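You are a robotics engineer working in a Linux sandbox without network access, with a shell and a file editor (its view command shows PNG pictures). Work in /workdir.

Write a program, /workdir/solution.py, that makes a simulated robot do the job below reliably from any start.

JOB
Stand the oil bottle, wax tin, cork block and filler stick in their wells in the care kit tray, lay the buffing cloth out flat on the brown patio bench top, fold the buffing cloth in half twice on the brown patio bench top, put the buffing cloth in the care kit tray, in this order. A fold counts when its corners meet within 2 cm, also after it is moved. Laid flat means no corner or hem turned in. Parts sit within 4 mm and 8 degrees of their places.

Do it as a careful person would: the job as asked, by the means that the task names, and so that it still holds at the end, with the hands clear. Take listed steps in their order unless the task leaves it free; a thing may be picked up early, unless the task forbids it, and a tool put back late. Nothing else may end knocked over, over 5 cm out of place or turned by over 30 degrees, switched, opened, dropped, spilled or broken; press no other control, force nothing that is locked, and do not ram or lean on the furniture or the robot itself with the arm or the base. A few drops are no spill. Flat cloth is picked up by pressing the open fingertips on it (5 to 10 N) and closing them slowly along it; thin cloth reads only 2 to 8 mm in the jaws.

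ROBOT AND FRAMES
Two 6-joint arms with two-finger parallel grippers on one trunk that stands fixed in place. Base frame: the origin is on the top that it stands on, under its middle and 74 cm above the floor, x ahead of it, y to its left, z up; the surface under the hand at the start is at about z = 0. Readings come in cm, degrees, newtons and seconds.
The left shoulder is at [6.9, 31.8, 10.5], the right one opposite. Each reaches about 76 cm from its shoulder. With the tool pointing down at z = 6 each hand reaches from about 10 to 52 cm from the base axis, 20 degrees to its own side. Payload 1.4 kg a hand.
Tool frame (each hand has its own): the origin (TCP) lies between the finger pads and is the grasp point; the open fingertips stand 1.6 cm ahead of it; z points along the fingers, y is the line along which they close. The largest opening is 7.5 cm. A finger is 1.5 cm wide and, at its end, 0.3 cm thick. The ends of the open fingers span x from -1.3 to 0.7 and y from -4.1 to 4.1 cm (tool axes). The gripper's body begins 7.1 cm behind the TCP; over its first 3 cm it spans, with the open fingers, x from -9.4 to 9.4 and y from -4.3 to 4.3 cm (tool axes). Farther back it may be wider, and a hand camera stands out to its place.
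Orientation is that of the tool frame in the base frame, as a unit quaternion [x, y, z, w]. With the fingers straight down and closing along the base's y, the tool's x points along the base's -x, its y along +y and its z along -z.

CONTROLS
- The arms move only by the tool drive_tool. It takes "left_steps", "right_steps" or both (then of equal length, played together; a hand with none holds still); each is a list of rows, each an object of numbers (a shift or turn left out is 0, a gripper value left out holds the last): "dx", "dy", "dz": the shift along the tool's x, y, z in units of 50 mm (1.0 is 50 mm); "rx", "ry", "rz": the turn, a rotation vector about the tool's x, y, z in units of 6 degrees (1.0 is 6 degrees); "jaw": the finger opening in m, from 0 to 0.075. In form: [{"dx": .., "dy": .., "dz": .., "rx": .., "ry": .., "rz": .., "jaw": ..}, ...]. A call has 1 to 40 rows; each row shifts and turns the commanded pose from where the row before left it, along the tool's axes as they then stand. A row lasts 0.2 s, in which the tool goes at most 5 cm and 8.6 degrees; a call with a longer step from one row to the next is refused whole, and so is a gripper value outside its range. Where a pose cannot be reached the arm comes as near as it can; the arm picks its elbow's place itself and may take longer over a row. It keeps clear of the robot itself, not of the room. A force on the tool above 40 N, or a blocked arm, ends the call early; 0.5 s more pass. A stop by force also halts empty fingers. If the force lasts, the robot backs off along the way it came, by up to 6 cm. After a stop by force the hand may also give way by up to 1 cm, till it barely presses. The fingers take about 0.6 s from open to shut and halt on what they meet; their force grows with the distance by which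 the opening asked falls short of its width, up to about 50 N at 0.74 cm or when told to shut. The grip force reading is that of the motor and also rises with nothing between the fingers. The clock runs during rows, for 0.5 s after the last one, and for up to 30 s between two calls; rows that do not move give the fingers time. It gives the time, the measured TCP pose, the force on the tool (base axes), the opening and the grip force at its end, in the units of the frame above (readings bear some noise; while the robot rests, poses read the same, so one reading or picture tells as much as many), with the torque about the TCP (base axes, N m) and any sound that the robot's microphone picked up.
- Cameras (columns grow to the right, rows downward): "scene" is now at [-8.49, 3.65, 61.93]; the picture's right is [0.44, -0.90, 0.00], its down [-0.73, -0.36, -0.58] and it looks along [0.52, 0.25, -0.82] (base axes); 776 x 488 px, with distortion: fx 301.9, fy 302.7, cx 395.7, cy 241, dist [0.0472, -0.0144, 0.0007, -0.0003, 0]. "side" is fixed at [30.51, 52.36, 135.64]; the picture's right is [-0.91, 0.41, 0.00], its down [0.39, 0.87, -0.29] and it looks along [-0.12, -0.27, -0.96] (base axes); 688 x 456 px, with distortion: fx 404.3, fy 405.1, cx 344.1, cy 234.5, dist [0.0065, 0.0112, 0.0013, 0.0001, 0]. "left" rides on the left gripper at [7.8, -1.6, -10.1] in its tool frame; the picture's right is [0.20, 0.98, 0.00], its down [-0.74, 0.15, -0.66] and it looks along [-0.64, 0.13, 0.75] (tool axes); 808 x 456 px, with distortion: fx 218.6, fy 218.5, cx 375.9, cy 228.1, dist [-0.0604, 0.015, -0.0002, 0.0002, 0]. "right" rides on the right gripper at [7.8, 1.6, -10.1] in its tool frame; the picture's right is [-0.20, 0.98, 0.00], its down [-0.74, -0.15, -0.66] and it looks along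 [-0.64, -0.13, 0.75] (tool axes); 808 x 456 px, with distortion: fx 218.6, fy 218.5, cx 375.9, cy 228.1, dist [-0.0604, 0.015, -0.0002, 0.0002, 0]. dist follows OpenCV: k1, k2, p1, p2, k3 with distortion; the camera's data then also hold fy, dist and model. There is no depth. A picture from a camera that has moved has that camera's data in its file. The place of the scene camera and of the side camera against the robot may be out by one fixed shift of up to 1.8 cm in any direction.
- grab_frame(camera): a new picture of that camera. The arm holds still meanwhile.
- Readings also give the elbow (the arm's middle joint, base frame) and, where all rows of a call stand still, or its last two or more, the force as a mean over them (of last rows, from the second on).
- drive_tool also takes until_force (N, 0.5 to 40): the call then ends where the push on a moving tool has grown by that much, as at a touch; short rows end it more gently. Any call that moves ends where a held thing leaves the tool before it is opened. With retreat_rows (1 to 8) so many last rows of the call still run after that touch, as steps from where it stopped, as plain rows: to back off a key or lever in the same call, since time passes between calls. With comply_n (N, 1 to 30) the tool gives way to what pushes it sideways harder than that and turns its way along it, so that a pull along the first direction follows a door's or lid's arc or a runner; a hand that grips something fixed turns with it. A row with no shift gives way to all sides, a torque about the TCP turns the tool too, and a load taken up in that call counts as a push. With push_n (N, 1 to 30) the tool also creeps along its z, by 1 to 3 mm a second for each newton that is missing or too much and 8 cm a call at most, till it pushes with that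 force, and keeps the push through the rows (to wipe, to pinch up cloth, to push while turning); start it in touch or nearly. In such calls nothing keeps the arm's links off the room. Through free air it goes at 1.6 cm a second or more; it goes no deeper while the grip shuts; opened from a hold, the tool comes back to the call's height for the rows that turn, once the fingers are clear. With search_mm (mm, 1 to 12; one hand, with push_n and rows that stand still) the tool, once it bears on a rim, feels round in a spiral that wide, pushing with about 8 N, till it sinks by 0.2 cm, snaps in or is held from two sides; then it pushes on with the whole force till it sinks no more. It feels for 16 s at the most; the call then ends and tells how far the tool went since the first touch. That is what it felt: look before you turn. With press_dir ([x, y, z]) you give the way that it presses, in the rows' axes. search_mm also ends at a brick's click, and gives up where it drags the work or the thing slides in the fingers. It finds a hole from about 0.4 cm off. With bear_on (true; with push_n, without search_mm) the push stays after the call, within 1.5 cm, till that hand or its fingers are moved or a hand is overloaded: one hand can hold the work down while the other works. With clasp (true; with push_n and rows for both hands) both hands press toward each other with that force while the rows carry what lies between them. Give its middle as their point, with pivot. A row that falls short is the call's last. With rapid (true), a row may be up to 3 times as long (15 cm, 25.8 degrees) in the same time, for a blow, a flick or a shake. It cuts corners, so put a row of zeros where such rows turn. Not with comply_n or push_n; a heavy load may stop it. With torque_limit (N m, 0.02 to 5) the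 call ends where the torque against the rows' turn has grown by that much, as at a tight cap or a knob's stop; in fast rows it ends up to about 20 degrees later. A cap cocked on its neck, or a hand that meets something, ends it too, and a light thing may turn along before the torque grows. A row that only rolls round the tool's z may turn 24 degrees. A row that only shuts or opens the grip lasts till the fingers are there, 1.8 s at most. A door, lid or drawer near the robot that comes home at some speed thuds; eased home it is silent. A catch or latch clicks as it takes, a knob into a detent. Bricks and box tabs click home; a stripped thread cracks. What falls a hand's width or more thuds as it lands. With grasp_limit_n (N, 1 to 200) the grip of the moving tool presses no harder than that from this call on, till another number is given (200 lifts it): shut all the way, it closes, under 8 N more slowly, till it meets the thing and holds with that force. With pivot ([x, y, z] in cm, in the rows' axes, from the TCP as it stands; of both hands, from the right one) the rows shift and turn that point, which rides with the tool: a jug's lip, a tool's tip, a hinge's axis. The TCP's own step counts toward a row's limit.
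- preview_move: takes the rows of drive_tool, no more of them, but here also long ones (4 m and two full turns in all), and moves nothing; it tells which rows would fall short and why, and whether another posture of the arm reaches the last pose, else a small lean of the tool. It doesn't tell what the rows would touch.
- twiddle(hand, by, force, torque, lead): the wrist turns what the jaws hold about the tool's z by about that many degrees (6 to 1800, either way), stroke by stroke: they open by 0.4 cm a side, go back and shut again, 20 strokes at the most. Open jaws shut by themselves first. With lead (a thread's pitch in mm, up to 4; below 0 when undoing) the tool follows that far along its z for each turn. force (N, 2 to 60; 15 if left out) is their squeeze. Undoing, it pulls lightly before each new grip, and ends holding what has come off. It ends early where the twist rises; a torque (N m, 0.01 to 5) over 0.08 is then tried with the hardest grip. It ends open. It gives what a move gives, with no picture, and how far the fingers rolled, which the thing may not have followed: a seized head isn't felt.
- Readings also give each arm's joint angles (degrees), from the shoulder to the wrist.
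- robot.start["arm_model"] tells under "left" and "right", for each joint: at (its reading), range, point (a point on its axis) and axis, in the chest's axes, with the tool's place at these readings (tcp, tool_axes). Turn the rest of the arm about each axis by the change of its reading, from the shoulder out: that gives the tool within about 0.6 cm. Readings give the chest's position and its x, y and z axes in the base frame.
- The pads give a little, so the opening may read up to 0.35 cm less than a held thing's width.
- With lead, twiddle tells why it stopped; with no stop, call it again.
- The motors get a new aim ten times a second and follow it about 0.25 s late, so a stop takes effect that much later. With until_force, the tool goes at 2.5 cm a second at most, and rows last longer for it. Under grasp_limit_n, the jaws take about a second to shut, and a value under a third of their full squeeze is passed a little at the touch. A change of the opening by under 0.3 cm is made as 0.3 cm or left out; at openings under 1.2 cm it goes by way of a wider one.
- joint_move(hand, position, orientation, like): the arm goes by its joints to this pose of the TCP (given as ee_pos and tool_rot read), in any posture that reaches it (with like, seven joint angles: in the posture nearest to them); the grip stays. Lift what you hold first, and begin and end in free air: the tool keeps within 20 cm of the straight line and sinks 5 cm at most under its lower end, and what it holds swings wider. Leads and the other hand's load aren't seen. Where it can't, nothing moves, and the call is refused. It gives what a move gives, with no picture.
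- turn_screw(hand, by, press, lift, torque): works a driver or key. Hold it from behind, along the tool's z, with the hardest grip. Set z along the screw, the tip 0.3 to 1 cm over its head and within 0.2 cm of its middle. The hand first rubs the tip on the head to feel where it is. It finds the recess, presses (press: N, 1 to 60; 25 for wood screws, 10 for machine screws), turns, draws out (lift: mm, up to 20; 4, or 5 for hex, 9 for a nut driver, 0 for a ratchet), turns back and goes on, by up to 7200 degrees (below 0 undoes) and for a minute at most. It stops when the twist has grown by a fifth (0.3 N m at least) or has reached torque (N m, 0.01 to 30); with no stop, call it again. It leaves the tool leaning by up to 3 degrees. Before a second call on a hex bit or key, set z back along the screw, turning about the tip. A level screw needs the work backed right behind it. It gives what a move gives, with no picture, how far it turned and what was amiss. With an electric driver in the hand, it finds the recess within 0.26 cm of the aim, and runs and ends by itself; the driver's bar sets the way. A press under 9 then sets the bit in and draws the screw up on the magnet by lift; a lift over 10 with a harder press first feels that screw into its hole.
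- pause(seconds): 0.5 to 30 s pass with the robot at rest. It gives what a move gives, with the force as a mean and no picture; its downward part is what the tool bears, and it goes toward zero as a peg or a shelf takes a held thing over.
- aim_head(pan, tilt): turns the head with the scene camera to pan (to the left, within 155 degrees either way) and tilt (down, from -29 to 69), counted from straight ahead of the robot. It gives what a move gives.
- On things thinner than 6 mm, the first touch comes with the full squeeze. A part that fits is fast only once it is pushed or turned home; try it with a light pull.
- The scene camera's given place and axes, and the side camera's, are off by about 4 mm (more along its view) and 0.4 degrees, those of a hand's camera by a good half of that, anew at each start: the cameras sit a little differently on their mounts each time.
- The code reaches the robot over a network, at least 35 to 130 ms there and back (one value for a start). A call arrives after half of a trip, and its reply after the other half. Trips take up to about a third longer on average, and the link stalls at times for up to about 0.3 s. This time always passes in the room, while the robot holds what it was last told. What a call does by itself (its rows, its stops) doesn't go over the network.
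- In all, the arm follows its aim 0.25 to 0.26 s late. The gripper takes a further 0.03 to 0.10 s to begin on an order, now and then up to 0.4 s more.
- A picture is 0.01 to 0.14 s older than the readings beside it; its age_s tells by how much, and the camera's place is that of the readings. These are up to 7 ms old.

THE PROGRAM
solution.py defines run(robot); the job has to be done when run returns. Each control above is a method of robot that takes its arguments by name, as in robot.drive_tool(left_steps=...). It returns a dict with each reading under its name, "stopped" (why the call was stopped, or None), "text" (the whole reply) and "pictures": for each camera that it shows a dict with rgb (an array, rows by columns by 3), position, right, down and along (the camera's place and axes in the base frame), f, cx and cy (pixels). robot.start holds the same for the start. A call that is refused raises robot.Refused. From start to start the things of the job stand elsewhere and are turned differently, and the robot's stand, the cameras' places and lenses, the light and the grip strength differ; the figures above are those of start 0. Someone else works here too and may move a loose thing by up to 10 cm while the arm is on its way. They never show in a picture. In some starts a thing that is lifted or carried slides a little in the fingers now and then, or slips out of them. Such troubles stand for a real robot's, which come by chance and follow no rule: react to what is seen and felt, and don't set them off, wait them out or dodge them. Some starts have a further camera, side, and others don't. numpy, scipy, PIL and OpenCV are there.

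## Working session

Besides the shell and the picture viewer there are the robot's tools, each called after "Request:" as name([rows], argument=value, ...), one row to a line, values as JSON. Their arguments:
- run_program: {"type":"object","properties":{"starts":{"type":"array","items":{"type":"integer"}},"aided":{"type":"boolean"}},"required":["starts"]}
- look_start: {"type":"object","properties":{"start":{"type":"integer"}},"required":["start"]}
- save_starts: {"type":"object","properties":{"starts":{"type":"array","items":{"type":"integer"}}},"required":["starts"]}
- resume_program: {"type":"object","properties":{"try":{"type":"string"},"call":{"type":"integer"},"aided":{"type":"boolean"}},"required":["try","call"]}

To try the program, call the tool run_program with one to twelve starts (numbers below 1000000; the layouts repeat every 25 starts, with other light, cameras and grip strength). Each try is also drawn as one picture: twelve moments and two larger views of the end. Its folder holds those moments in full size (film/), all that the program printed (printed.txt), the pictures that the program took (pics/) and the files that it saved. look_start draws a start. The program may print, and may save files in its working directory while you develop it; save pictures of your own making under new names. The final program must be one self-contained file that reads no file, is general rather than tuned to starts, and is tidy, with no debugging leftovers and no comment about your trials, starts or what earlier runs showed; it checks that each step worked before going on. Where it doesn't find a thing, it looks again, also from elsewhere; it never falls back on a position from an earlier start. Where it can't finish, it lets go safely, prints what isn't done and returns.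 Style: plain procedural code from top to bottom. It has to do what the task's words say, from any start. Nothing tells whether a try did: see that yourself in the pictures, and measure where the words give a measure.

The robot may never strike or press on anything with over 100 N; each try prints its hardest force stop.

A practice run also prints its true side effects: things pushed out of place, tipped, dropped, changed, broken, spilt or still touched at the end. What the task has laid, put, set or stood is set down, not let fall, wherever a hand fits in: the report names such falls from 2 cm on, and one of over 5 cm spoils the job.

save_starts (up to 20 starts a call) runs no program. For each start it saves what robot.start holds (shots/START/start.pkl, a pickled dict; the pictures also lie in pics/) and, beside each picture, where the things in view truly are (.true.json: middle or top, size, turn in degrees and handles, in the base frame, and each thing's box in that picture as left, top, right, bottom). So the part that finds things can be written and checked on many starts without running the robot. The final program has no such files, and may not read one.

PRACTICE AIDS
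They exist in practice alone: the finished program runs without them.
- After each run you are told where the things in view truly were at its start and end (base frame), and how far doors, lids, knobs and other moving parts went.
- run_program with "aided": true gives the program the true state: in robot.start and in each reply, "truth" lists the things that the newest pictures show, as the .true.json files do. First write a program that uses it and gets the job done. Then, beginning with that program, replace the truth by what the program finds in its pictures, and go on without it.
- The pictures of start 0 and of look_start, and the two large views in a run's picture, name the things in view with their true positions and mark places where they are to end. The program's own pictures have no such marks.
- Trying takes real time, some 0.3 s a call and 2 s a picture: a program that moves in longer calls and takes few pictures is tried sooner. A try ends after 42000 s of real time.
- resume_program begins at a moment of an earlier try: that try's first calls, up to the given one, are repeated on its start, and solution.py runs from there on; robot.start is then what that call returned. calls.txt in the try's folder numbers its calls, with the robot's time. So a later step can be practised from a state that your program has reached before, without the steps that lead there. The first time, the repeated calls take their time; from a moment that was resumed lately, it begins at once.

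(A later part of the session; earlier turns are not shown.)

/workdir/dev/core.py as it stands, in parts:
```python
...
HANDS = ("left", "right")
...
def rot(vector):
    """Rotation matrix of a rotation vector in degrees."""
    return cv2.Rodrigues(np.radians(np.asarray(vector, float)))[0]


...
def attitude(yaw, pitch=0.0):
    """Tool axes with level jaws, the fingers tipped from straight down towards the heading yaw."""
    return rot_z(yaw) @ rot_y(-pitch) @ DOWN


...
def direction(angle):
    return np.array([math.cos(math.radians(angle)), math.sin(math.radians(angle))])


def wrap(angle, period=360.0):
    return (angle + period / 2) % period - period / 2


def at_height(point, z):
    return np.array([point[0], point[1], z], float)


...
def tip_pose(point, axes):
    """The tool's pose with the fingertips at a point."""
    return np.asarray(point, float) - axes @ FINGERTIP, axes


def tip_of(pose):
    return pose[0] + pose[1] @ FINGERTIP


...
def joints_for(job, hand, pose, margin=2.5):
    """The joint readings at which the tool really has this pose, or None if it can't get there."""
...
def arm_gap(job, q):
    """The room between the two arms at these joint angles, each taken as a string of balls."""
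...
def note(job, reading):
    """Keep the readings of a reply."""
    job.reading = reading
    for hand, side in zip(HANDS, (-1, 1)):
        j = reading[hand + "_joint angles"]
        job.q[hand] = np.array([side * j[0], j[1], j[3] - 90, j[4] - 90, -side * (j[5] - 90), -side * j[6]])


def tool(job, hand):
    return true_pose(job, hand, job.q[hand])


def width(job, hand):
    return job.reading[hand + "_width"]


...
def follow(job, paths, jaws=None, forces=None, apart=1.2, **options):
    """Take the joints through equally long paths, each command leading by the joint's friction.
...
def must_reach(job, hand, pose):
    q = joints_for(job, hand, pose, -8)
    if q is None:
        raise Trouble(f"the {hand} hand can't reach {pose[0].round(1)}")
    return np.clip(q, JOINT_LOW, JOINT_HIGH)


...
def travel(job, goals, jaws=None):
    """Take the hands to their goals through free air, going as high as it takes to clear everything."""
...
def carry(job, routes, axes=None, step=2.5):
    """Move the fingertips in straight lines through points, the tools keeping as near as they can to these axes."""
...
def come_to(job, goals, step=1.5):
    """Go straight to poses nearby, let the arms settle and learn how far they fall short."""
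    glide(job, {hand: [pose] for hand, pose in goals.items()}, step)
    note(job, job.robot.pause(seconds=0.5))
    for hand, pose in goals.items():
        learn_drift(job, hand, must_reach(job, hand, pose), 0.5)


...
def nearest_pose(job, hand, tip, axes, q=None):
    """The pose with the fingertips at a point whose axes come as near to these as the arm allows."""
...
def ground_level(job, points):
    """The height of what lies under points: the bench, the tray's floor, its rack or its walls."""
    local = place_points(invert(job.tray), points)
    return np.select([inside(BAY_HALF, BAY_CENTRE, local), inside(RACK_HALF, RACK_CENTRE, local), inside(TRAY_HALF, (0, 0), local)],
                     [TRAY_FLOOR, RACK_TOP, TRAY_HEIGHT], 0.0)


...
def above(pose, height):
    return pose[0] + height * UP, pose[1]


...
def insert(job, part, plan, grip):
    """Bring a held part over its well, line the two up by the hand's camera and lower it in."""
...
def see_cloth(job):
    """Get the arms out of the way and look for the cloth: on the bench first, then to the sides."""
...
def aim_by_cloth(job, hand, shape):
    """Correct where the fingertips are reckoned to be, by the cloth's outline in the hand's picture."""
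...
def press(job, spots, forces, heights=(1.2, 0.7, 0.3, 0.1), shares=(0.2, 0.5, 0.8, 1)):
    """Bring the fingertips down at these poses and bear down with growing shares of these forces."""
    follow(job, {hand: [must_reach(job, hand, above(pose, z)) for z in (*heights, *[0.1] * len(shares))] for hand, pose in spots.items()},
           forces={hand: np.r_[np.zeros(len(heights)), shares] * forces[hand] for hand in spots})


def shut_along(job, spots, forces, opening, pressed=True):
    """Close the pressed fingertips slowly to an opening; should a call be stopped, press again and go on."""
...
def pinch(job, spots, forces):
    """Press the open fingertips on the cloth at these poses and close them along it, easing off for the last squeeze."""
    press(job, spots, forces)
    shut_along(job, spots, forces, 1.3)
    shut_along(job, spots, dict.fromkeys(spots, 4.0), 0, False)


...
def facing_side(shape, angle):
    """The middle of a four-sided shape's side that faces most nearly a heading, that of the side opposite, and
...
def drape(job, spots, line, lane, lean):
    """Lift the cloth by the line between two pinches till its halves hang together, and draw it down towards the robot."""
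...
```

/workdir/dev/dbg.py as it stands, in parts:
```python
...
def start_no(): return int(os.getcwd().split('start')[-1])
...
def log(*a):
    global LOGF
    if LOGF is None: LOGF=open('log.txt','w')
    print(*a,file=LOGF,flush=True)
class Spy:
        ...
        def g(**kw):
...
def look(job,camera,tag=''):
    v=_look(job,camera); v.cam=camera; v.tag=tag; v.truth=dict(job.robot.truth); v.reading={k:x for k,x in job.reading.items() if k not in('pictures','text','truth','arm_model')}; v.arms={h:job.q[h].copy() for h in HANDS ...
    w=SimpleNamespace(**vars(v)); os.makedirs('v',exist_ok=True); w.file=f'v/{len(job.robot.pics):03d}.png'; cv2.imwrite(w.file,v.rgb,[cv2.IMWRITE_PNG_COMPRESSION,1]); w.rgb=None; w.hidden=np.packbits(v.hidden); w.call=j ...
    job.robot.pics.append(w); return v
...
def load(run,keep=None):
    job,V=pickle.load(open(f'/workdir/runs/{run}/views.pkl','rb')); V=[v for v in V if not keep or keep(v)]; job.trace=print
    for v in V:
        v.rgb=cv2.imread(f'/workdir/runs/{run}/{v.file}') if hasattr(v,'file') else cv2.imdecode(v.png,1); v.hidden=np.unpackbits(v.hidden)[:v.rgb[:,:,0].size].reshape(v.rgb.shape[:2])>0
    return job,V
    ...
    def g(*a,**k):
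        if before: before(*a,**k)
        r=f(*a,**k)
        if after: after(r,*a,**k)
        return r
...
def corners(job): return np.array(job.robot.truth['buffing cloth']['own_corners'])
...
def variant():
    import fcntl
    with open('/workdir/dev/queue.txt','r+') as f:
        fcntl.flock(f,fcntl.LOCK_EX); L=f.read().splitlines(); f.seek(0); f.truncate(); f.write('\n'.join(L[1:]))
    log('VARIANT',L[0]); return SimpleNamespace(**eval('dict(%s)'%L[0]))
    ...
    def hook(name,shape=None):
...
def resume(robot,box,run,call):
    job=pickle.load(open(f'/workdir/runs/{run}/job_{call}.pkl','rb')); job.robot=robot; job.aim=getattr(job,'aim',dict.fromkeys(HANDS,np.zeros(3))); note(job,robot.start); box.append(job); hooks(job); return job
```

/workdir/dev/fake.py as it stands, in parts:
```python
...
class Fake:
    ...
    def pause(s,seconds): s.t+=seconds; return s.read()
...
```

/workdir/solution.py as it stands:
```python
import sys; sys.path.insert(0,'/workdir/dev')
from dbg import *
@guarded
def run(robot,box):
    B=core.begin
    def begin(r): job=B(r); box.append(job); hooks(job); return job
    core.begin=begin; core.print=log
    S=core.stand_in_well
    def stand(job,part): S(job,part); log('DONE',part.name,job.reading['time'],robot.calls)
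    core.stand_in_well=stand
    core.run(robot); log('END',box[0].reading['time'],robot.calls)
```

View /workdir/dev/m1.png

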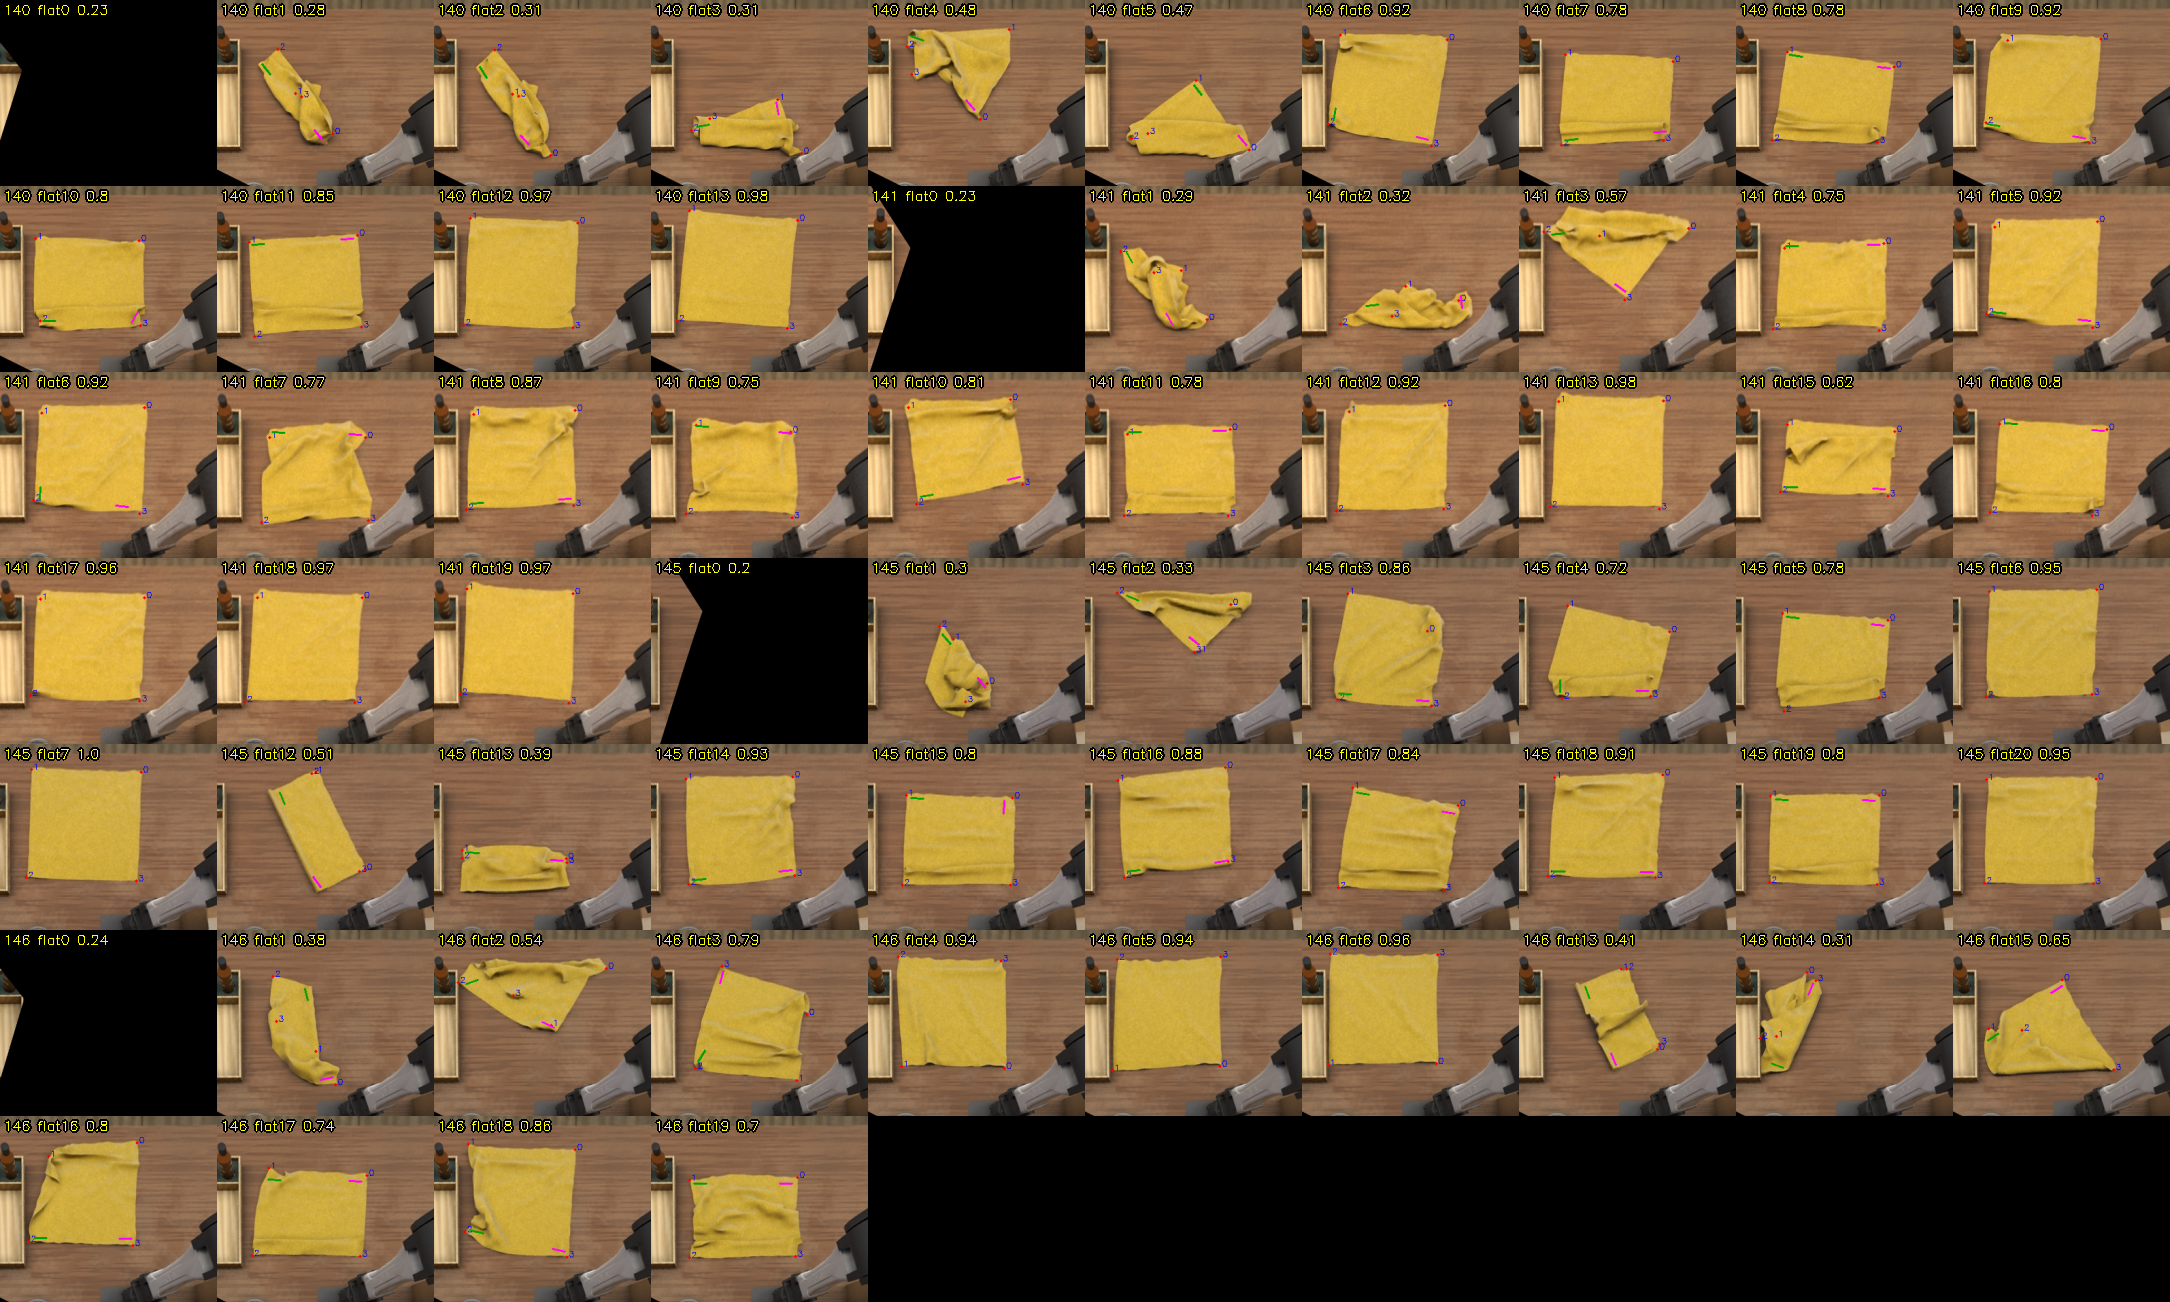

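```bash
cd /workdir/dev
cat > x_e1.py <<'E'
import sys; sys.path.insert(0,'/workdir/dev')
from dbg import *
CALL={142:314,145:359,146:386,148:441,138:489,140:504}
def edge(job,shape,hand,point,angle,depth,force,opening,yaw,pitch=0,lean=0):
    def pose(o,z=0.1):
        tip=point-(depth-o/2)*direction(angle)
        return nearest_pose(job,hand,at_height(tip,z+ground_level(job,at_height(tip,0))),rot(at_height(lean*direction(angle+90),0))@attitude(yaw,pitch))
    come_to(job,{hand:pose(opening,1.6)})
    press(job,{hand:pose(opening,0)},{hand:force}); look(job,hand,'pressed')
    for _ in range(6):
        openings=np.linspace(width(job,hand),1.3,2+int(max(0,width(job,hand)-1.3)/0.45))[1:]
        try:
            follow(job,{hand:[must_reach(job,hand,pose(o)) for o in openings]},{hand:openings},{hand:[force]*len(openings)}); break
        except Trouble: pass
    look(job,hand,'half')
    shut_along(job,{hand:pose(0.6,0)},{hand:5.0},0,False); look(job,hand,'shut')
    log('  edge w',width(job,hand),'off',(tip_of(tool(job,hand))-tip_of(pose(.6,0))).round(1))
    return pose(0.3,0)
@guarded
def run(robot,box):
    s=start_no(); job=resume(robot,box,f'117_start{s}',CALL[s]); v=variant(); g=lambda k,d:getattr(v,k,d)
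    shape=see_cloth(job); job.hook('fold',shape); C=corners(job)
    fold,hems,angle=facing_side(shape,125); line=wrap(angle-180)
    log('mid true',C.mean(0),'seen',hems)
    depth,op=g('depth',2.6),g('op',4.0)
    hems=hems+direction(line+90)*((C.mean(0)[:2]-hems)@direction(line+90))
    spots={"left":tip_pose(at_height(fold+1.1*direction(line),0),attitude(line,30)),"right":tip_pose(at_height(hems-(depth-op/2)*direction(line),0),attitude(line+90,0))}
    travel(job,{h:above(p,4) for h,p in spots.items()},{'left':4.4,'right':op}); note(job,job.robot.pause(seconds=.5))
    for h in HANDS: aim_by_cloth(job,h,shape)
    spots['right']=edge(job,shape,'right',hems,line,depth,g('F',7.),op,line+90,lean=g('lean',0))
    job.hook('edge')
    come_to(job,{'right':above(spots['right'],g('lift',2.5))}); look(job,'left','lifted'); look(job,'right','lifted')
    come_to(job,{'left':above(spots['left'],1.6)}); pinch(job,{'left':spots['left']},{'left':10.})
    job.hook('shut')
    core.check_halves=lambda job,spots,line:(carry(job,{h:[at_height(tip_of(p),7)] for h,p in spots.items()},step=2),job.hook('tent'),look(job,'left','tent'),look(job,'right','tent'))
    drape(job,spots,line,-13.,40)
    shape=see_cloth(job); job.hook('fold',shape)
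E
cp x_e1.py ../solution.py; printf "depth=2.6\ndepth=2.6\ndepth=2.6\n" > queue.txt; python3 - <<'E'
import sys; sys.path.insert(0,'/workdir/dev')
from dbg import *
job=pickle.load(open('/workdir/runs/117_start142/job_314.pkl','rb'))
for l in (-65,):
  fold=np.array([33.3,-13.]);hems=fold+17.3*direction(l)
  sp={"left":tip_pose(at_height(fold+1.1*direction(l),0),attitude(l,30)),"right":tip_pose(at_height(hems-2.6*direction(l),0),attitude(l+90,0))}
  q={h:joints_for(job,h,p) for h,p in sp.items()}; print(q,arm_gap(job,q))
E
```

```text
{'left': array([-57.75,  36.71,  -7.09, -60.96,  -3.8 ,  -5.98]), 'right': array([  8.05,  28.16,   3.91, -30.74,   0.2 ,  16.79])} 6.811159032100079
```

Request:
resume_program(try="117_start142", call=314, aided=true)

```text
start 142: the program ran to its end; ended at 661 s after 41 calls; force stops 0; side effects: none; picture: runs/118_start142/film.png
truly, at the start (base frame, cm): worktop oil bottle middle [53.0, 7.0, 5.2], turned 17.0 degrees; wax tin middle [49.4, -9.6, 1.9], turned -6.0 degrees; cork block middle [55.1, 34.9, 1.9], turned -23.0 degrees; filler stick middle [55.4, 12.6, 3.4], turned -171.0 degrees; buffing cloth middle [13.7, 58.0, 1.8], its own corners [[26.6, 61.2, 0.2], [13.4, 62.3, 0.1], [-0.1, 62.5, 0.1], [9.2, 49.5, 0.1]], 25% lying open; brown patio bench top top [27.0, -15.0, 0.0], turned -90.0 degrees; care kit tray top [28.6, 17.0, 0.6], turned -90.0 degrees; care kit tray middle [32.5, 17.0, 1.8], turned 90.0 degrees
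truly, at the end (base frame, cm): worktop oil bottle middle [44.6, 8.3, 5.8], turned -8.0 degrees; wax tin middle [44.6, 14.7, 2.5], turned 172.0 degrees; cork block middle [44.6, 22.0, 2.5], turned -90.0 degrees; filler stick middle [44.7, 26.9, 4.0], turned -158.0 degrees; buffing cloth middle [34.3, -16.6, 1.2], its own corners [[48.7, -11.0, 0.1], [35.6, -32.5, 0.1], [37.7, -28.3, 0.1], [40.8, -14.7, 0.1]], 33% lying open; brown patio bench top top [27.0, -15.0, 0.0], turned -90.0 degrees; care kit tray top [28.6, 17.0, 0.6], turned -90.0 degrees; care kit carton middle [4.5, -61.0, 5.5], turned 96.0 degrees
```

```bash
cd /workdir; cat runs/118*/log.txt | cut -c1-200
```

```text
VARIANT depth=2.6
@0 fold call 1 t 598 open 0.51 cover 0.48 sides [35.1 17.3 35.8 16.2] gaps [1.8 0.7 0.1 1. ] pairs [ 1.3  1.5 34.7 35.2 35.5 36. ] w [0.0, 0.0]
   C [[56.1, -19.8, 0.3], [56.2, -21.3, 0.3], [23.8, -35.7, 0.1], [24.1, -34.4, 0.1]]
mid true [ 40.05 -27.8    0.2 ] seen [ 40.39 -28.35]
aim left [0.26 0.05 0.  ] [-0.76  1.42 -0.24 -1.86] 82 0.4
aim right [ 0.16 -0.4   0.  ] [ 0.01 -0.03 -0.03 -0.29] 30 0.3
  press {'right': 7.0} (array([ 0.2,  0. , -0.2]), [0.3, -0.8, 8.5])
STOPPED drive_tool stopped in row 6 (right hand): the held thing left the tool; the commanded pose is now the measured one
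  press {'right': 5.0} (array([ 0.7, -0.8, -0.1]), [3.9, -2.7, 9.8])
  edge w 0.16 off [ 0.5 -0.4  0.4]
@1 edge call 16 t 618 open 0.5 pairs [ 1.4  1.7 34.  34.7 34.9 35.6] w [4.41, 0.16]
   C [[56.2, -19.9, 0.4], [56.2, -21.6, 0.2], [24.4, -35.9, 0.1], [24.7, -34.5, 0.1]]
  press {'left': 10.0} (array([ 0.3, -0.2,  0.6]), [0.4, -1.4, 14.4])
STOPPED drive_tool stopped in row 7 (left hand): the held thing left the tool; the commanded pose is now the measured one
  press {'left': 10.0} (array([-0.2, -0.3,  0.4]), [1.0, -3.3, 14.1])
  press {'left': 4.0} (array([ 0.2, -0.4,  0.7]), [1.5, -1.9, 10.2])
  pinch left [ 33.7 -14.2] yaw -65 tilt 30 off [ 0.2 -0.4  0.7] w 0.32
@2 shut call 29 t 638 open 0.46 pairs [ 1.1  2.1 33.7 34.5 35.2 36. ] w [0.32, 0.16]
   C [[55.7, -18.3, 0.4], [54.9, -20.2, 0.1], [23.3, -34.1, 0.1], [23.8, -33.1, 0.1]]
@3 tent call 31 t 640 open 0.42 pairs [ 0.6  2.7 30.8 31.1 32.7 33.1] w [0.21, 0.16]
   C [[54.2, -18.7, 0.5], [53.1, -21.1, 0.1], [24.2, -32.6, 0.2], [24.3, -32.0, 0.1]]
@4 hang call 36 t 646 open 0.16 pairs [ 4.1  8.9 11.2 12.3 17.2 19.2] w [0.2, 0.16]
   C [[47.8, -15.5, 0.2], [52.8, -30.9, 6.1], [47.7, -26.7, 0.1], [43.7, -15.1, 0.1]]
@5 fold call 41 t 660 open 0.33 cover 0.32 sides [18.5 18.6 16.7 28.5] gaps [2.2 0.9 2.9 1. ] pairs [ 4.7  8.7 13.9 18.5 20.5 25.2] w [4.0, 3.98]
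   C [[48.7, -11.0, 0.1], [35.6, -32.5, 0.1], [37.7, -28.3, 0.1], [40.8, -14.7, 0.1]]
```

```bash
cd /workdir/dev; cat raw.py; python3 raw.py 118 pressed,half,shut,lifted,tent 3 0.9 2>&1 | tail -3
```

```text
"""raw.py run tags cols scale [crop x0,y0,x1,y1]: the logged pictures as they are, true corners marked"""
from show import *
ims=[];lab=[]; tags=sys.argv[2].split(','); crop=eval(sys.argv[5]) if len(sys.argv)>5 else None
for d in sorted(sum([glob.glob(f'/workdir/runs/{r}*') for r in sys.argv[1].split(',')],[])):
    run=d.split('/')[-1]; job,V=load(run,lambda v:v.tag)
    for v in V:
        if v.tag and any(v.tag.startswith(t) for t in tags):
            im=v.rgb[:,:,::-1].copy(); t=v.truth.get('buffing cloth')
            for k,p in enumerate(t['own_corners']):
                c=tuple(int(x) for x in project(v,np.array(p,float))); cv2.circle(im,c,1,(0,0,255),-1); cv2.putText(im,str(k),(c[0]+5,c[1]),0,.35,(255,0,0),1)
            if crop: im=im[crop[1]:crop[3],crop[0]:crop[2]]
            else: im=cv2.resize(im,(776,460))
            ims.append(im); lab.append(run[9:]+' '+v.tag)
mont(ims,int(sys.argv[3]),float(sys.argv[4]),'/workdir/dev/m1.png',lab)
```

View /workdir/dev/m1.png

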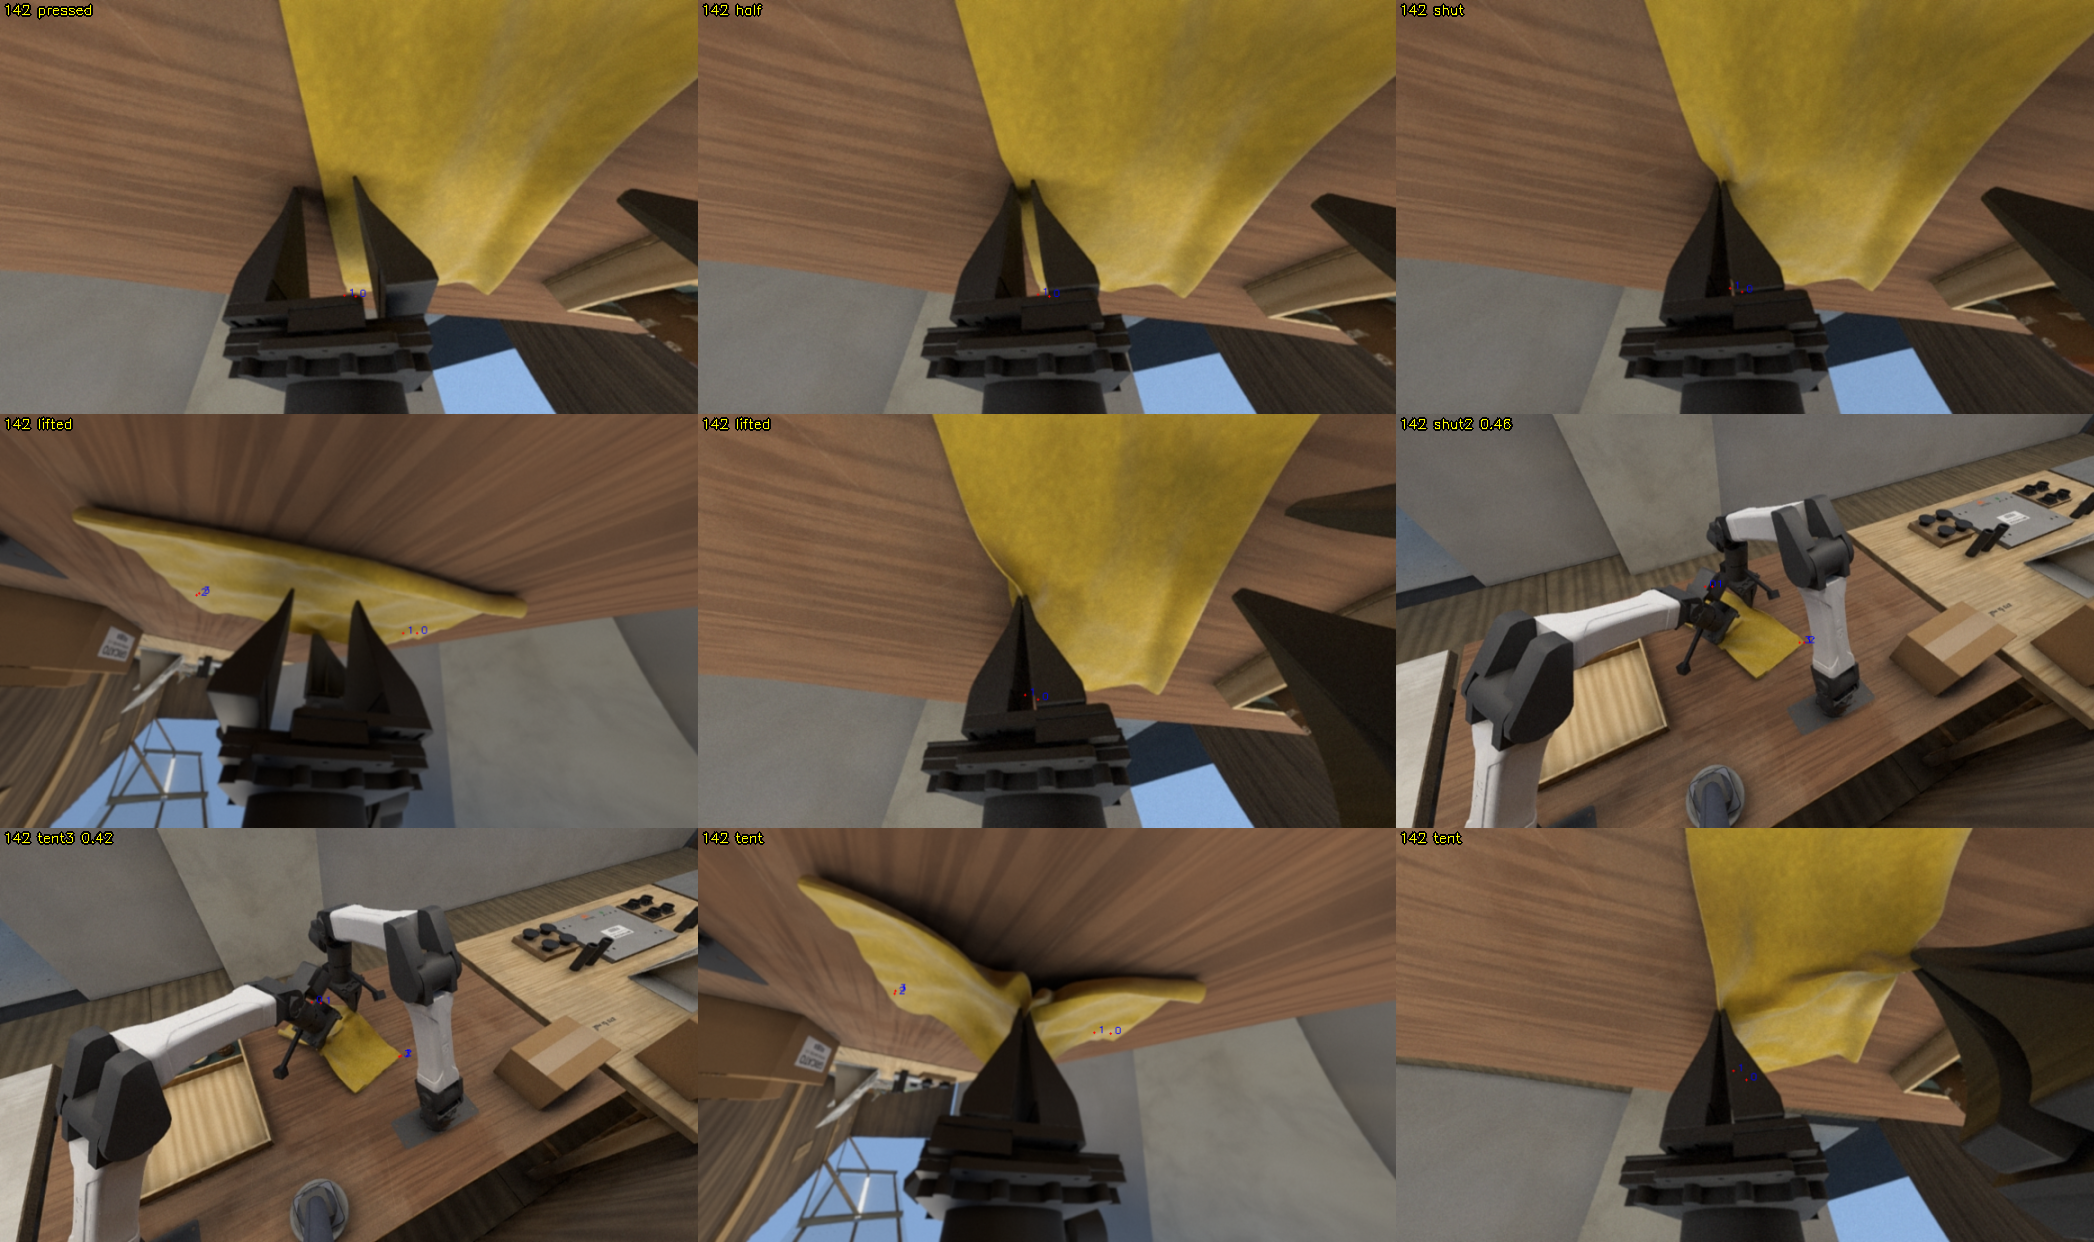

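```bash
cd /workdir/dev
cat > x_e2.py <<'E'
import sys; sys.path.insert(0,'/workdir/dev')
from dbg import *
CALL={142:314,145:359,146:386,148:441,138:489,140:504}
def pin(job,spots,F,F2=4.,pics=True):
    hs=list(spots); see=lambda t:[look(job,h,t) for h in hs if pics]
    come_to(job,{h:above(p,1.6) for h,p in spots.items()})
    press(job,spots,dict.fromkeys(hs,F)); see('pressed')
    shut_along(job,spots,dict.fromkeys(hs,F),2.6); see('half')
    shut_along(job,spots,dict.fromkeys(hs,F),1.3)
    shut_along(job,spots,dict.fromkeys(hs,F2),0,False); see('shut')
    log('  pin',[(h,width(job,h),(tip_of(tool(job,h))-tip_of(spots[h])).round(1)) for h in hs])
@guarded
def run(robot,box):
    s=start_no(); job=resume(robot,box,f'117_start{s}',CALL[s]); v=variant(); g=lambda k,d:getattr(v,k,d)
    shape=see_cloth(job); job.hook('fold',shape); C=corners(job)
    fold,hems,angle=facing_side(shape,125); line=wrap(angle-180)
    hems=hems+direction(line+90)*((C.mean(0)[:2]-hems)@direction(line+90))
    spots={"left":tip_pose(at_height(fold+g('inL',1.1)*direction(line),0),attitude(line,30)),
           "right":tip_pose(at_height(hems-g('inR',1.9)*direction(line),0),rot(at_height(g('lean',0)*direction(line),0))@attitude(line,-12))}
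    travel(job,{h:above(p,4) for h,p in spots.items()},{'left':g('opL',7.),'right':g('opR',7.)}); note(job,job.robot.pause(seconds=.5))
    for h in HANDS: aim_by_cloth(job,h,shape)
    if g('both',0): pin(job,spots,g('FR',10.))
    else:
        pin(job,{'left':spots['left']},g('FL',10.))
        if g('lift',1.): come_to(job,{'left':above(spots['left'],g('lift',1.))})
        job.hook('left')
        pin(job,{'right':spots['right']},g('FR',10.))
    job.hook('shut')
    core.check_halves=lambda job,spots,line:(carry(job,{h:[at_height(tip_of(p),7)] for h,p in spots.items()},step=2),job.hook('tent'),look(job,'left','tent'),look(job,'right','tent'))
    drape(job,spots,line,-13.,40)
    shape=see_cloth(job); job.hook('fold',shape)
E
cp x_e2.py ../solution.py; printf "lift=1.\nboth=1\n" > queue.txt
```

```text
(no output)
```

Request:
resume_program(try="117_start142", call=314, aided=true)

```text
start 142: the program ran to its end; ended at 670 s after 43 calls; force stops 0; side effects: none; picture: runs/119_start142/film.png
truly, at the start (base frame, cm): worktop oil bottle middle [53.0, 7.0, 5.2], turned 17.0 degrees; wax tin middle [49.4, -9.6, 1.9], turned -6.0 degrees; cork block middle [55.1, 34.9, 1.9], turned -23.0 degrees; filler stick middle [55.4, 12.6, 3.4], turned -171.0 degrees; buffing cloth middle [13.7, 58.0, 1.8], its own corners [[26.6, 61.2, 0.2], [13.4, 62.3, 0.1], [-0.1, 62.5, 0.1], [9.2, 49.5, 0.1]], 25% lying open; brown patio bench top top [27.0, -15.0, 0.0], turned -90.0 degrees; care kit tray top [28.6, 17.0, 0.6], turned -90.0 degrees; care kit tray middle [32.5, 17.0, 1.8], turned 90.0 degrees
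truly, at the end (base frame, cm): worktop oil bottle middle [44.6, 8.3, 5.8], turned -8.0 degrees; wax tin middle [44.6, 14.7, 2.5], turned 172.0 degrees; cork block middle [44.6, 22.0, 2.5], turned -90.0 degrees; filler stick middle [44.7, 26.9, 4.0], turned -158.0 degrees; buffing cloth middle [32.2, -17.2, 0.8], its own corners [[47.7, -12.7, 0.9], [35.7, -32.4, 0.1], [36.4, -28.8, 0.1], [39.3, -15.3, 0.2]], 37% lying open; brown patio bench top top [27.0, -15.0, 0.0], turned -90.0 degrees; care kit tray top [28.6, 17.0, 0.6], turned -90.0 degrees; care kit carton middle [4.5, -61.0, 5.5], turned 96.0 degrees
```

Request:
resume_program(try="117_start142", call=314, aided=true)

```text
start 142: the program ran to its end; ended at 653 s after 34 calls; force stops 0; side effects: none; picture: runs/120_start142/film.png
truly, at the start (base frame, cm): worktop oil bottle middle [53.0, 7.0, 5.2], turned 17.0 degrees; wax tin middle [49.4, -9.6, 1.9], turned -6.0 degrees; cork block middle [55.1, 34.9, 1.9], turned -23.0 degrees; filler stick middle [55.4, 12.6, 3.4], turned -171.0 degrees; buffing cloth middle [13.7, 58.0, 1.8], its own corners [[26.6, 61.2, 0.2], [13.4, 62.3, 0.1], [-0.1, 62.5, 0.1], [9.2, 49.5, 0.1]], 25% lying open; brown patio bench top top [27.0, -15.0, 0.0], turned -90.0 degrees; care kit tray top [28.6, 17.0, 0.6], turned -90.0 degrees; care kit tray middle [32.5, 17.0, 1.8], turned 90.0 degrees
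truly, at the end (base frame, cm): worktop oil bottle middle [44.6, 8.3, 5.8], turned -8.0 degrees; wax tin middle [44.6, 14.7, 2.5], turned 172.0 degrees; cork block middle [44.6, 22.0, 2.5], turned -90.0 degrees; filler stick middle [44.7, 26.9, 4.0], turned -158.0 degrees; buffing cloth middle [30.3, -20.3, 0.8], its own corners [[41.0, -28.3, 0.7], [37.9, -31.3, 0.1], [36.4, -28.2, 0.1], [38.1, -25.6, 0.1]], 29% lying open; brown patio bench top top [27.0, -15.0, 0.0], turned -90.0 degrees; care kit tray top [28.6, 17.0, 0.6], turned -90.0 degrees; care kit carton middle [4.5, -61.0, 5.5], turned 96.0 degrees
```

```bash
cd /workdir; cat runs/119*/log.txt runs/120*/log.txt | grep -v "press" | cut -c1-200; cd dev; python3 raw.py 119,120 pressed,half,shut,tent 6 0.9 170,20,570,320
```

```text
VARIANT lift=1.
@0 fold call 1 t 598 open 0.51 cover 0.48 sides [35.  17.3 35.9 16.3] gaps [1.8 0.7 0.2 1.1] pairs [ 1.3  1.5 34.7 35.2 35.5 36. ] w [0.0, 0.0]
   C [[56.1, -19.8, 0.3], [56.2, -21.3, 0.3], [23.8, -35.7, 0.1], [24.1, -34.4, 0.1]]
aim left [0.23 0.03 0.  ] [-0.78  1.36 -0.32 -1.84] 82 0.5
aim right [ 1.27 -0.27  0.  ] [-0.35 -0.05 -0.22 -0.46] 57 0.4
STOPPED drive_tool stopped in row 3 (left hand): the held thing left the tool; the commanded pose is now the measured one
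  pin [('left', 0.38, array([-0. , -0.6,  0.7]))]
@1 left call 20 t 629 open 0.46 pairs [ 1.1  1.6 34.1 34.6 35.  35.5] w [0.38, 6.97]
   C [[54.7, -17.9, 0.3], [54.8, -19.5, 0.2], [22.0, -31.7, 0.1], [22.6, -30.8, 0.1]]
  pin [('right', 0.39, array([ 0.6,  0.3, -0.1]))]
@2 shut call 31 t 647 open 0.43 pairs [ 2.2  2.3 29.1 30.1 30.4 31.3] w [0.38, 0.39]
   C [[53.9, -20.5, 0.3], [53.4, -22.6, 0.1], [26.2, -33.0, 0.1], [24.6, -31.4, 0.1]]
@3 tent call 33 t 649 open 0.38 pairs [ 3.3  5.3 22.7 24.9 27.  28.9] w [0.38, 0.24]
   C [[52.9, -20.9, 0.9], [50.0, -25.3, 0.1], [28.4, -32.2, 0.1], [25.6, -30.4, 0.1]]
@4 hang call 38 t 656 open 0.12 pairs [ 2.6  8.  11.4 13.9 17.  19.3] w [0.38, 0.24]
   C [[51.5, -18.8, 0.1], [50.0, -31.6, 5.4], [50.2, -29.5, 3.8], [45.4, -13.6, 0.2]]
@5 fold call 43 t 670 open 0.37 cover 0.35 sides [19.3 23.3 18.3 25.8] gaps [1.6 3.4 4.  0.1] pairs [ 3.7  8.8 13.8 17.5 19.7 23.1] w [3.98, 4.04]
   C [[47.7, -12.7, 0.9], [35.7, -32.4, 0.1], [36.4, -28.8, 0.1], [39.3, -15.3, 0.2]]
VARIANT both=1
@0 fold call 1 t 598 open 0.51 cover 0.48 sides [35.  17.3 35.9 16.3] gaps [1.8 0.7 0.2 1.1] pairs [ 1.3  1.5 34.7 35.2 35.5 36. ] w [0.0, 0.0]
   C [[56.1, -19.8, 0.3], [56.2, -21.3, 0.3], [23.8, -35.7, 0.1], [24.1, -34.4, 0.1]]
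aim left [ 0.23 -0.    0.  ] [-0.81  1.32 -0.35 -1.93] 83 0.4
aim right [ 1.28 -0.28  0.  ] [-0.35 -0.05 -0.22 -0.47] 57 0.4
STOPPED drive_tool stopped in row 10 (left hand): the held thing left the tool; the commanded pose is now the measured one
STOPPED drive_tool stopped in row 3 (right hand): the held thing left the tool; the commanded pose is now the measured one
  pin [('left', 0.43, array([-0. , -0.7,  0.7])), ('right', 0.69, array([0. , 0. , 0.1]))]
@1 shut call 22 t 630 open 0.43 pairs [ 1.9  2.5 29.  29.5 30.5 30.9] w [0.43, 0.69]
   C [[54.1, -20.8, 0.5], [53.5, -23.2, 0.1], [26.6, -34.1, 0.1], [25.5, -32.5, 0.1]]
@2 tent call 24 t 632 open 0.37 pairs [ 1.9  3.  22.5 23.3 24.7 25.3] w [0.32, 0.34]
   C [[52.0, -22.4, 0.7], [50.8, -25.1, 0.3], [29.8, -33.2, 0.1], [28.5, -31.8, 0.1]]
@3 hang call 29 t 638 open 0.09 pairs [2.1 2.2 2.8 3.  4.  4.5] w [0.3, 0.34]
   C [[52.2, -27.9, 1.3], [50.5, -30.6, 4.5], [50.2, -28.9, 3.3], [50.7, -26.8, 3.4]]
@4 fold call 34 t 652 open 0.29 cover 0.27 sides [17.1 18.2 21.2 20.4] gaps [5.  1.1 1.1 2.6] pairs [3.1 3.4 4.  4.4 4.6 5.7] w [4.0, 3.94]
   C [[41.0, -28.3, 0.7], [37.9, -31.3, 0.1], [36.4, -28.2, 0.1], [38.1, -25.6, 0.1]]
```

View /workdir/dev/m1.png

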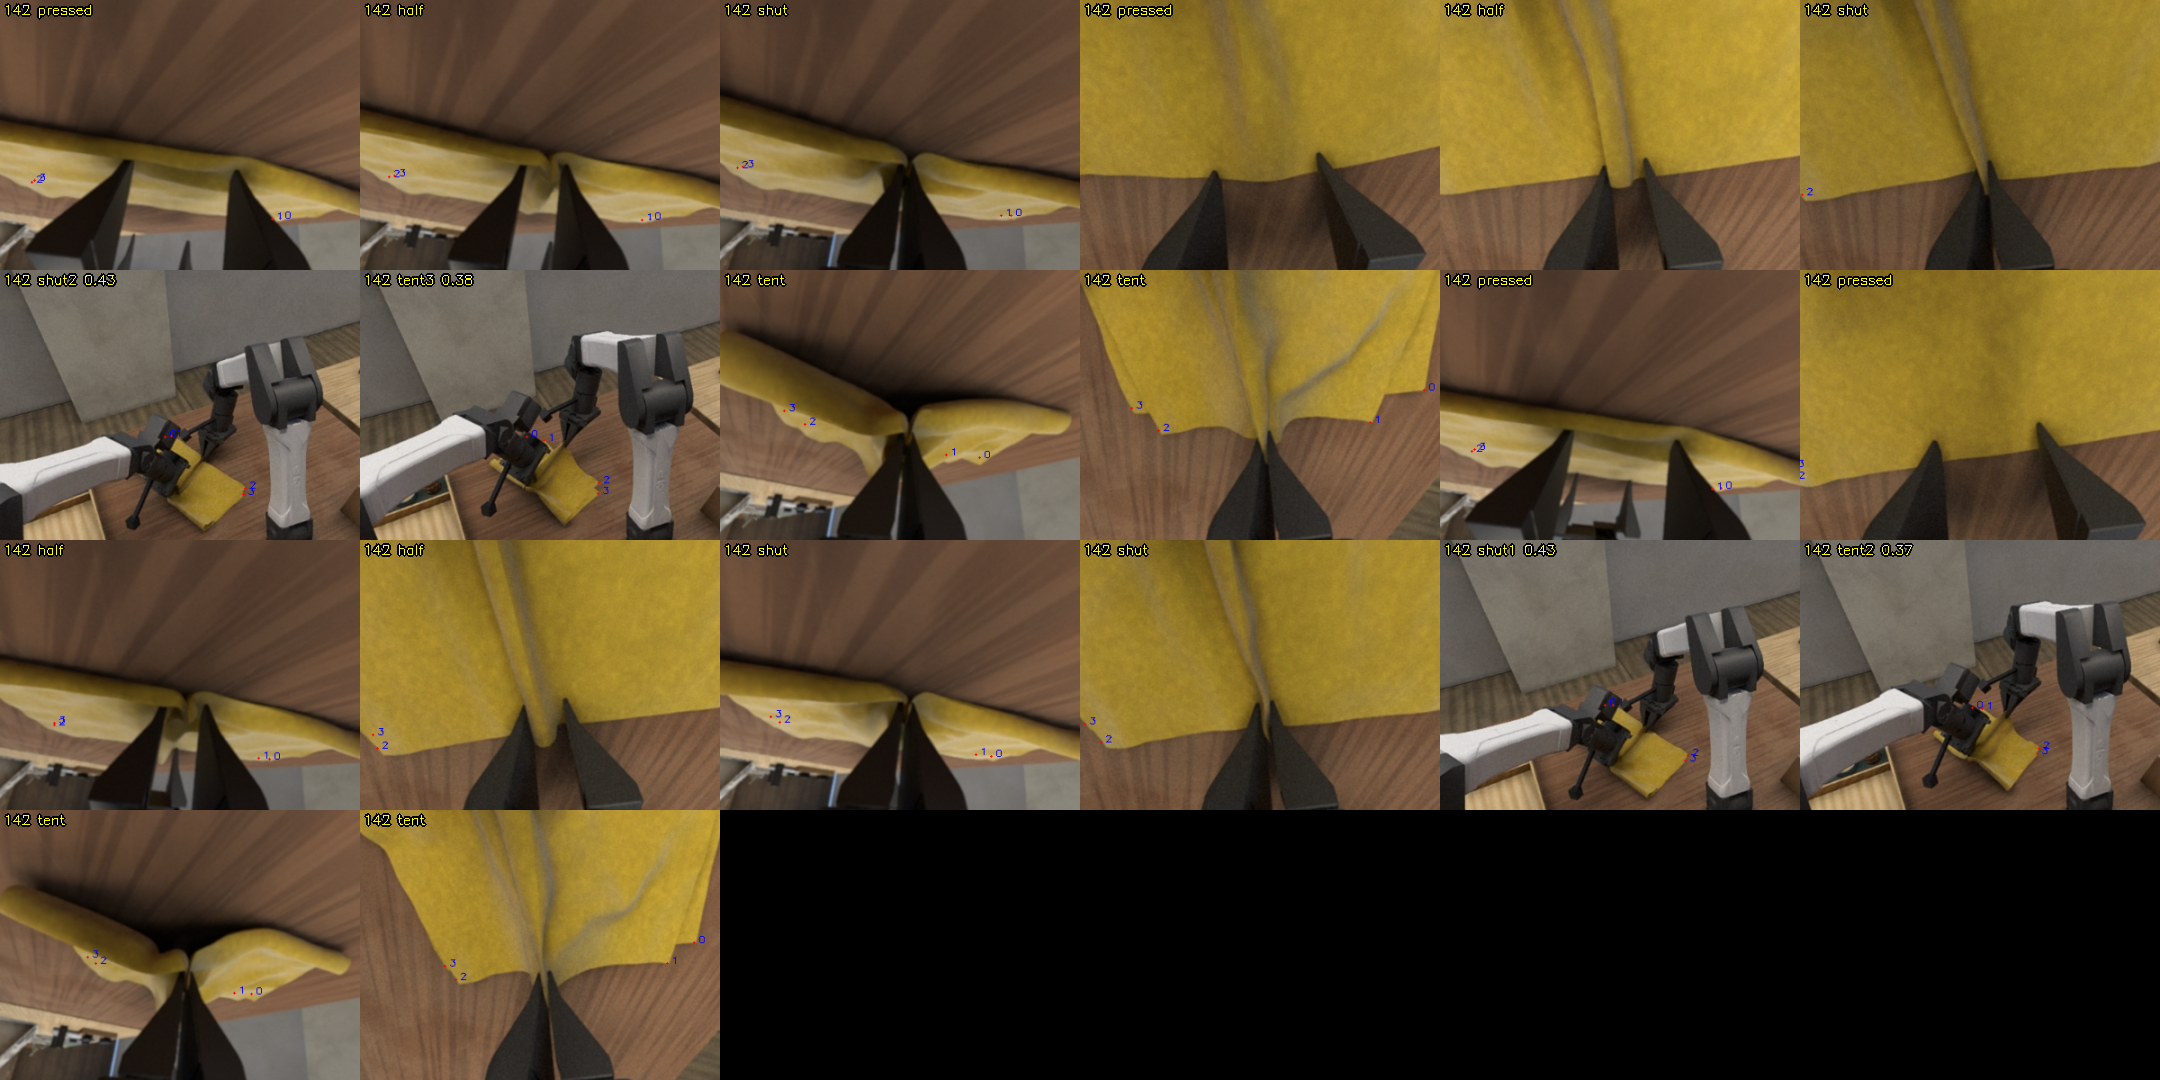

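```bash
cd /workdir/dev; printf "both=1,inR=3.6,opL=6,opR=6\nboth=1,inR=3.6,opL=4.4,opR=4.4\n" > queue.txt
```

```text
(no output)
```

Request:
resume_program(try="117_start142", call=314, aided=true)

```text
start 142: the program ran to its end; ended at 648 s after 34 calls; force stops 0; side effects: none; picture: runs/121_start142/film.png
truly, at the start (base frame, cm): worktop oil bottle middle [53.0, 7.0, 5.2], turned 17.0 degrees; wax tin middle [49.4, -9.6, 1.9], turned -6.0 degrees; cork block middle [55.1, 34.9, 1.9], turned -23.0 degrees; filler stick middle [55.4, 12.6, 3.4], turned -171.0 degrees; buffing cloth middle [13.7, 58.0, 1.8], its own corners [[26.6, 61.2, 0.2], [13.4, 62.3, 0.1], [-0.1, 62.5, 0.1], [9.2, 49.5, 0.1]], 25% lying open; brown patio bench top top [27.0, -15.0, 0.0], turned -90.0 degrees; care kit tray top [28.6, 17.0, 0.6], turned -90.0 degrees; care kit tray middle [32.5, 17.0, 1.8], turned 90.0 degrees
truly, at the end (base frame, cm): worktop oil bottle middle [44.6, 8.3, 5.8], turned -8.0 degrees; wax tin middle [44.6, 14.7, 2.5], turned 172.0 degrees; cork block middle [44.6, 22.0, 2.5], turned -90.0 degrees; filler stick middle [44.7, 26.9, 4.0], turned -158.0 degrees; buffing cloth middle [30.8, -20.2, 0.8], its own corners [[41.5, -28.2, 0.7], [38.2, -30.4, 0.1], [35.9, -29.7, 0.1], [38.1, -26.6, 0.1]], 29% lying open; brown patio bench top top [27.0, -15.0, 0.0], turned -90.0 degrees; care kit tray top [28.6, 17.0, 0.6], turned -90.0 degrees; care kit carton middle [4.5, -61.0, 5.5], turned 96.0 degrees
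```

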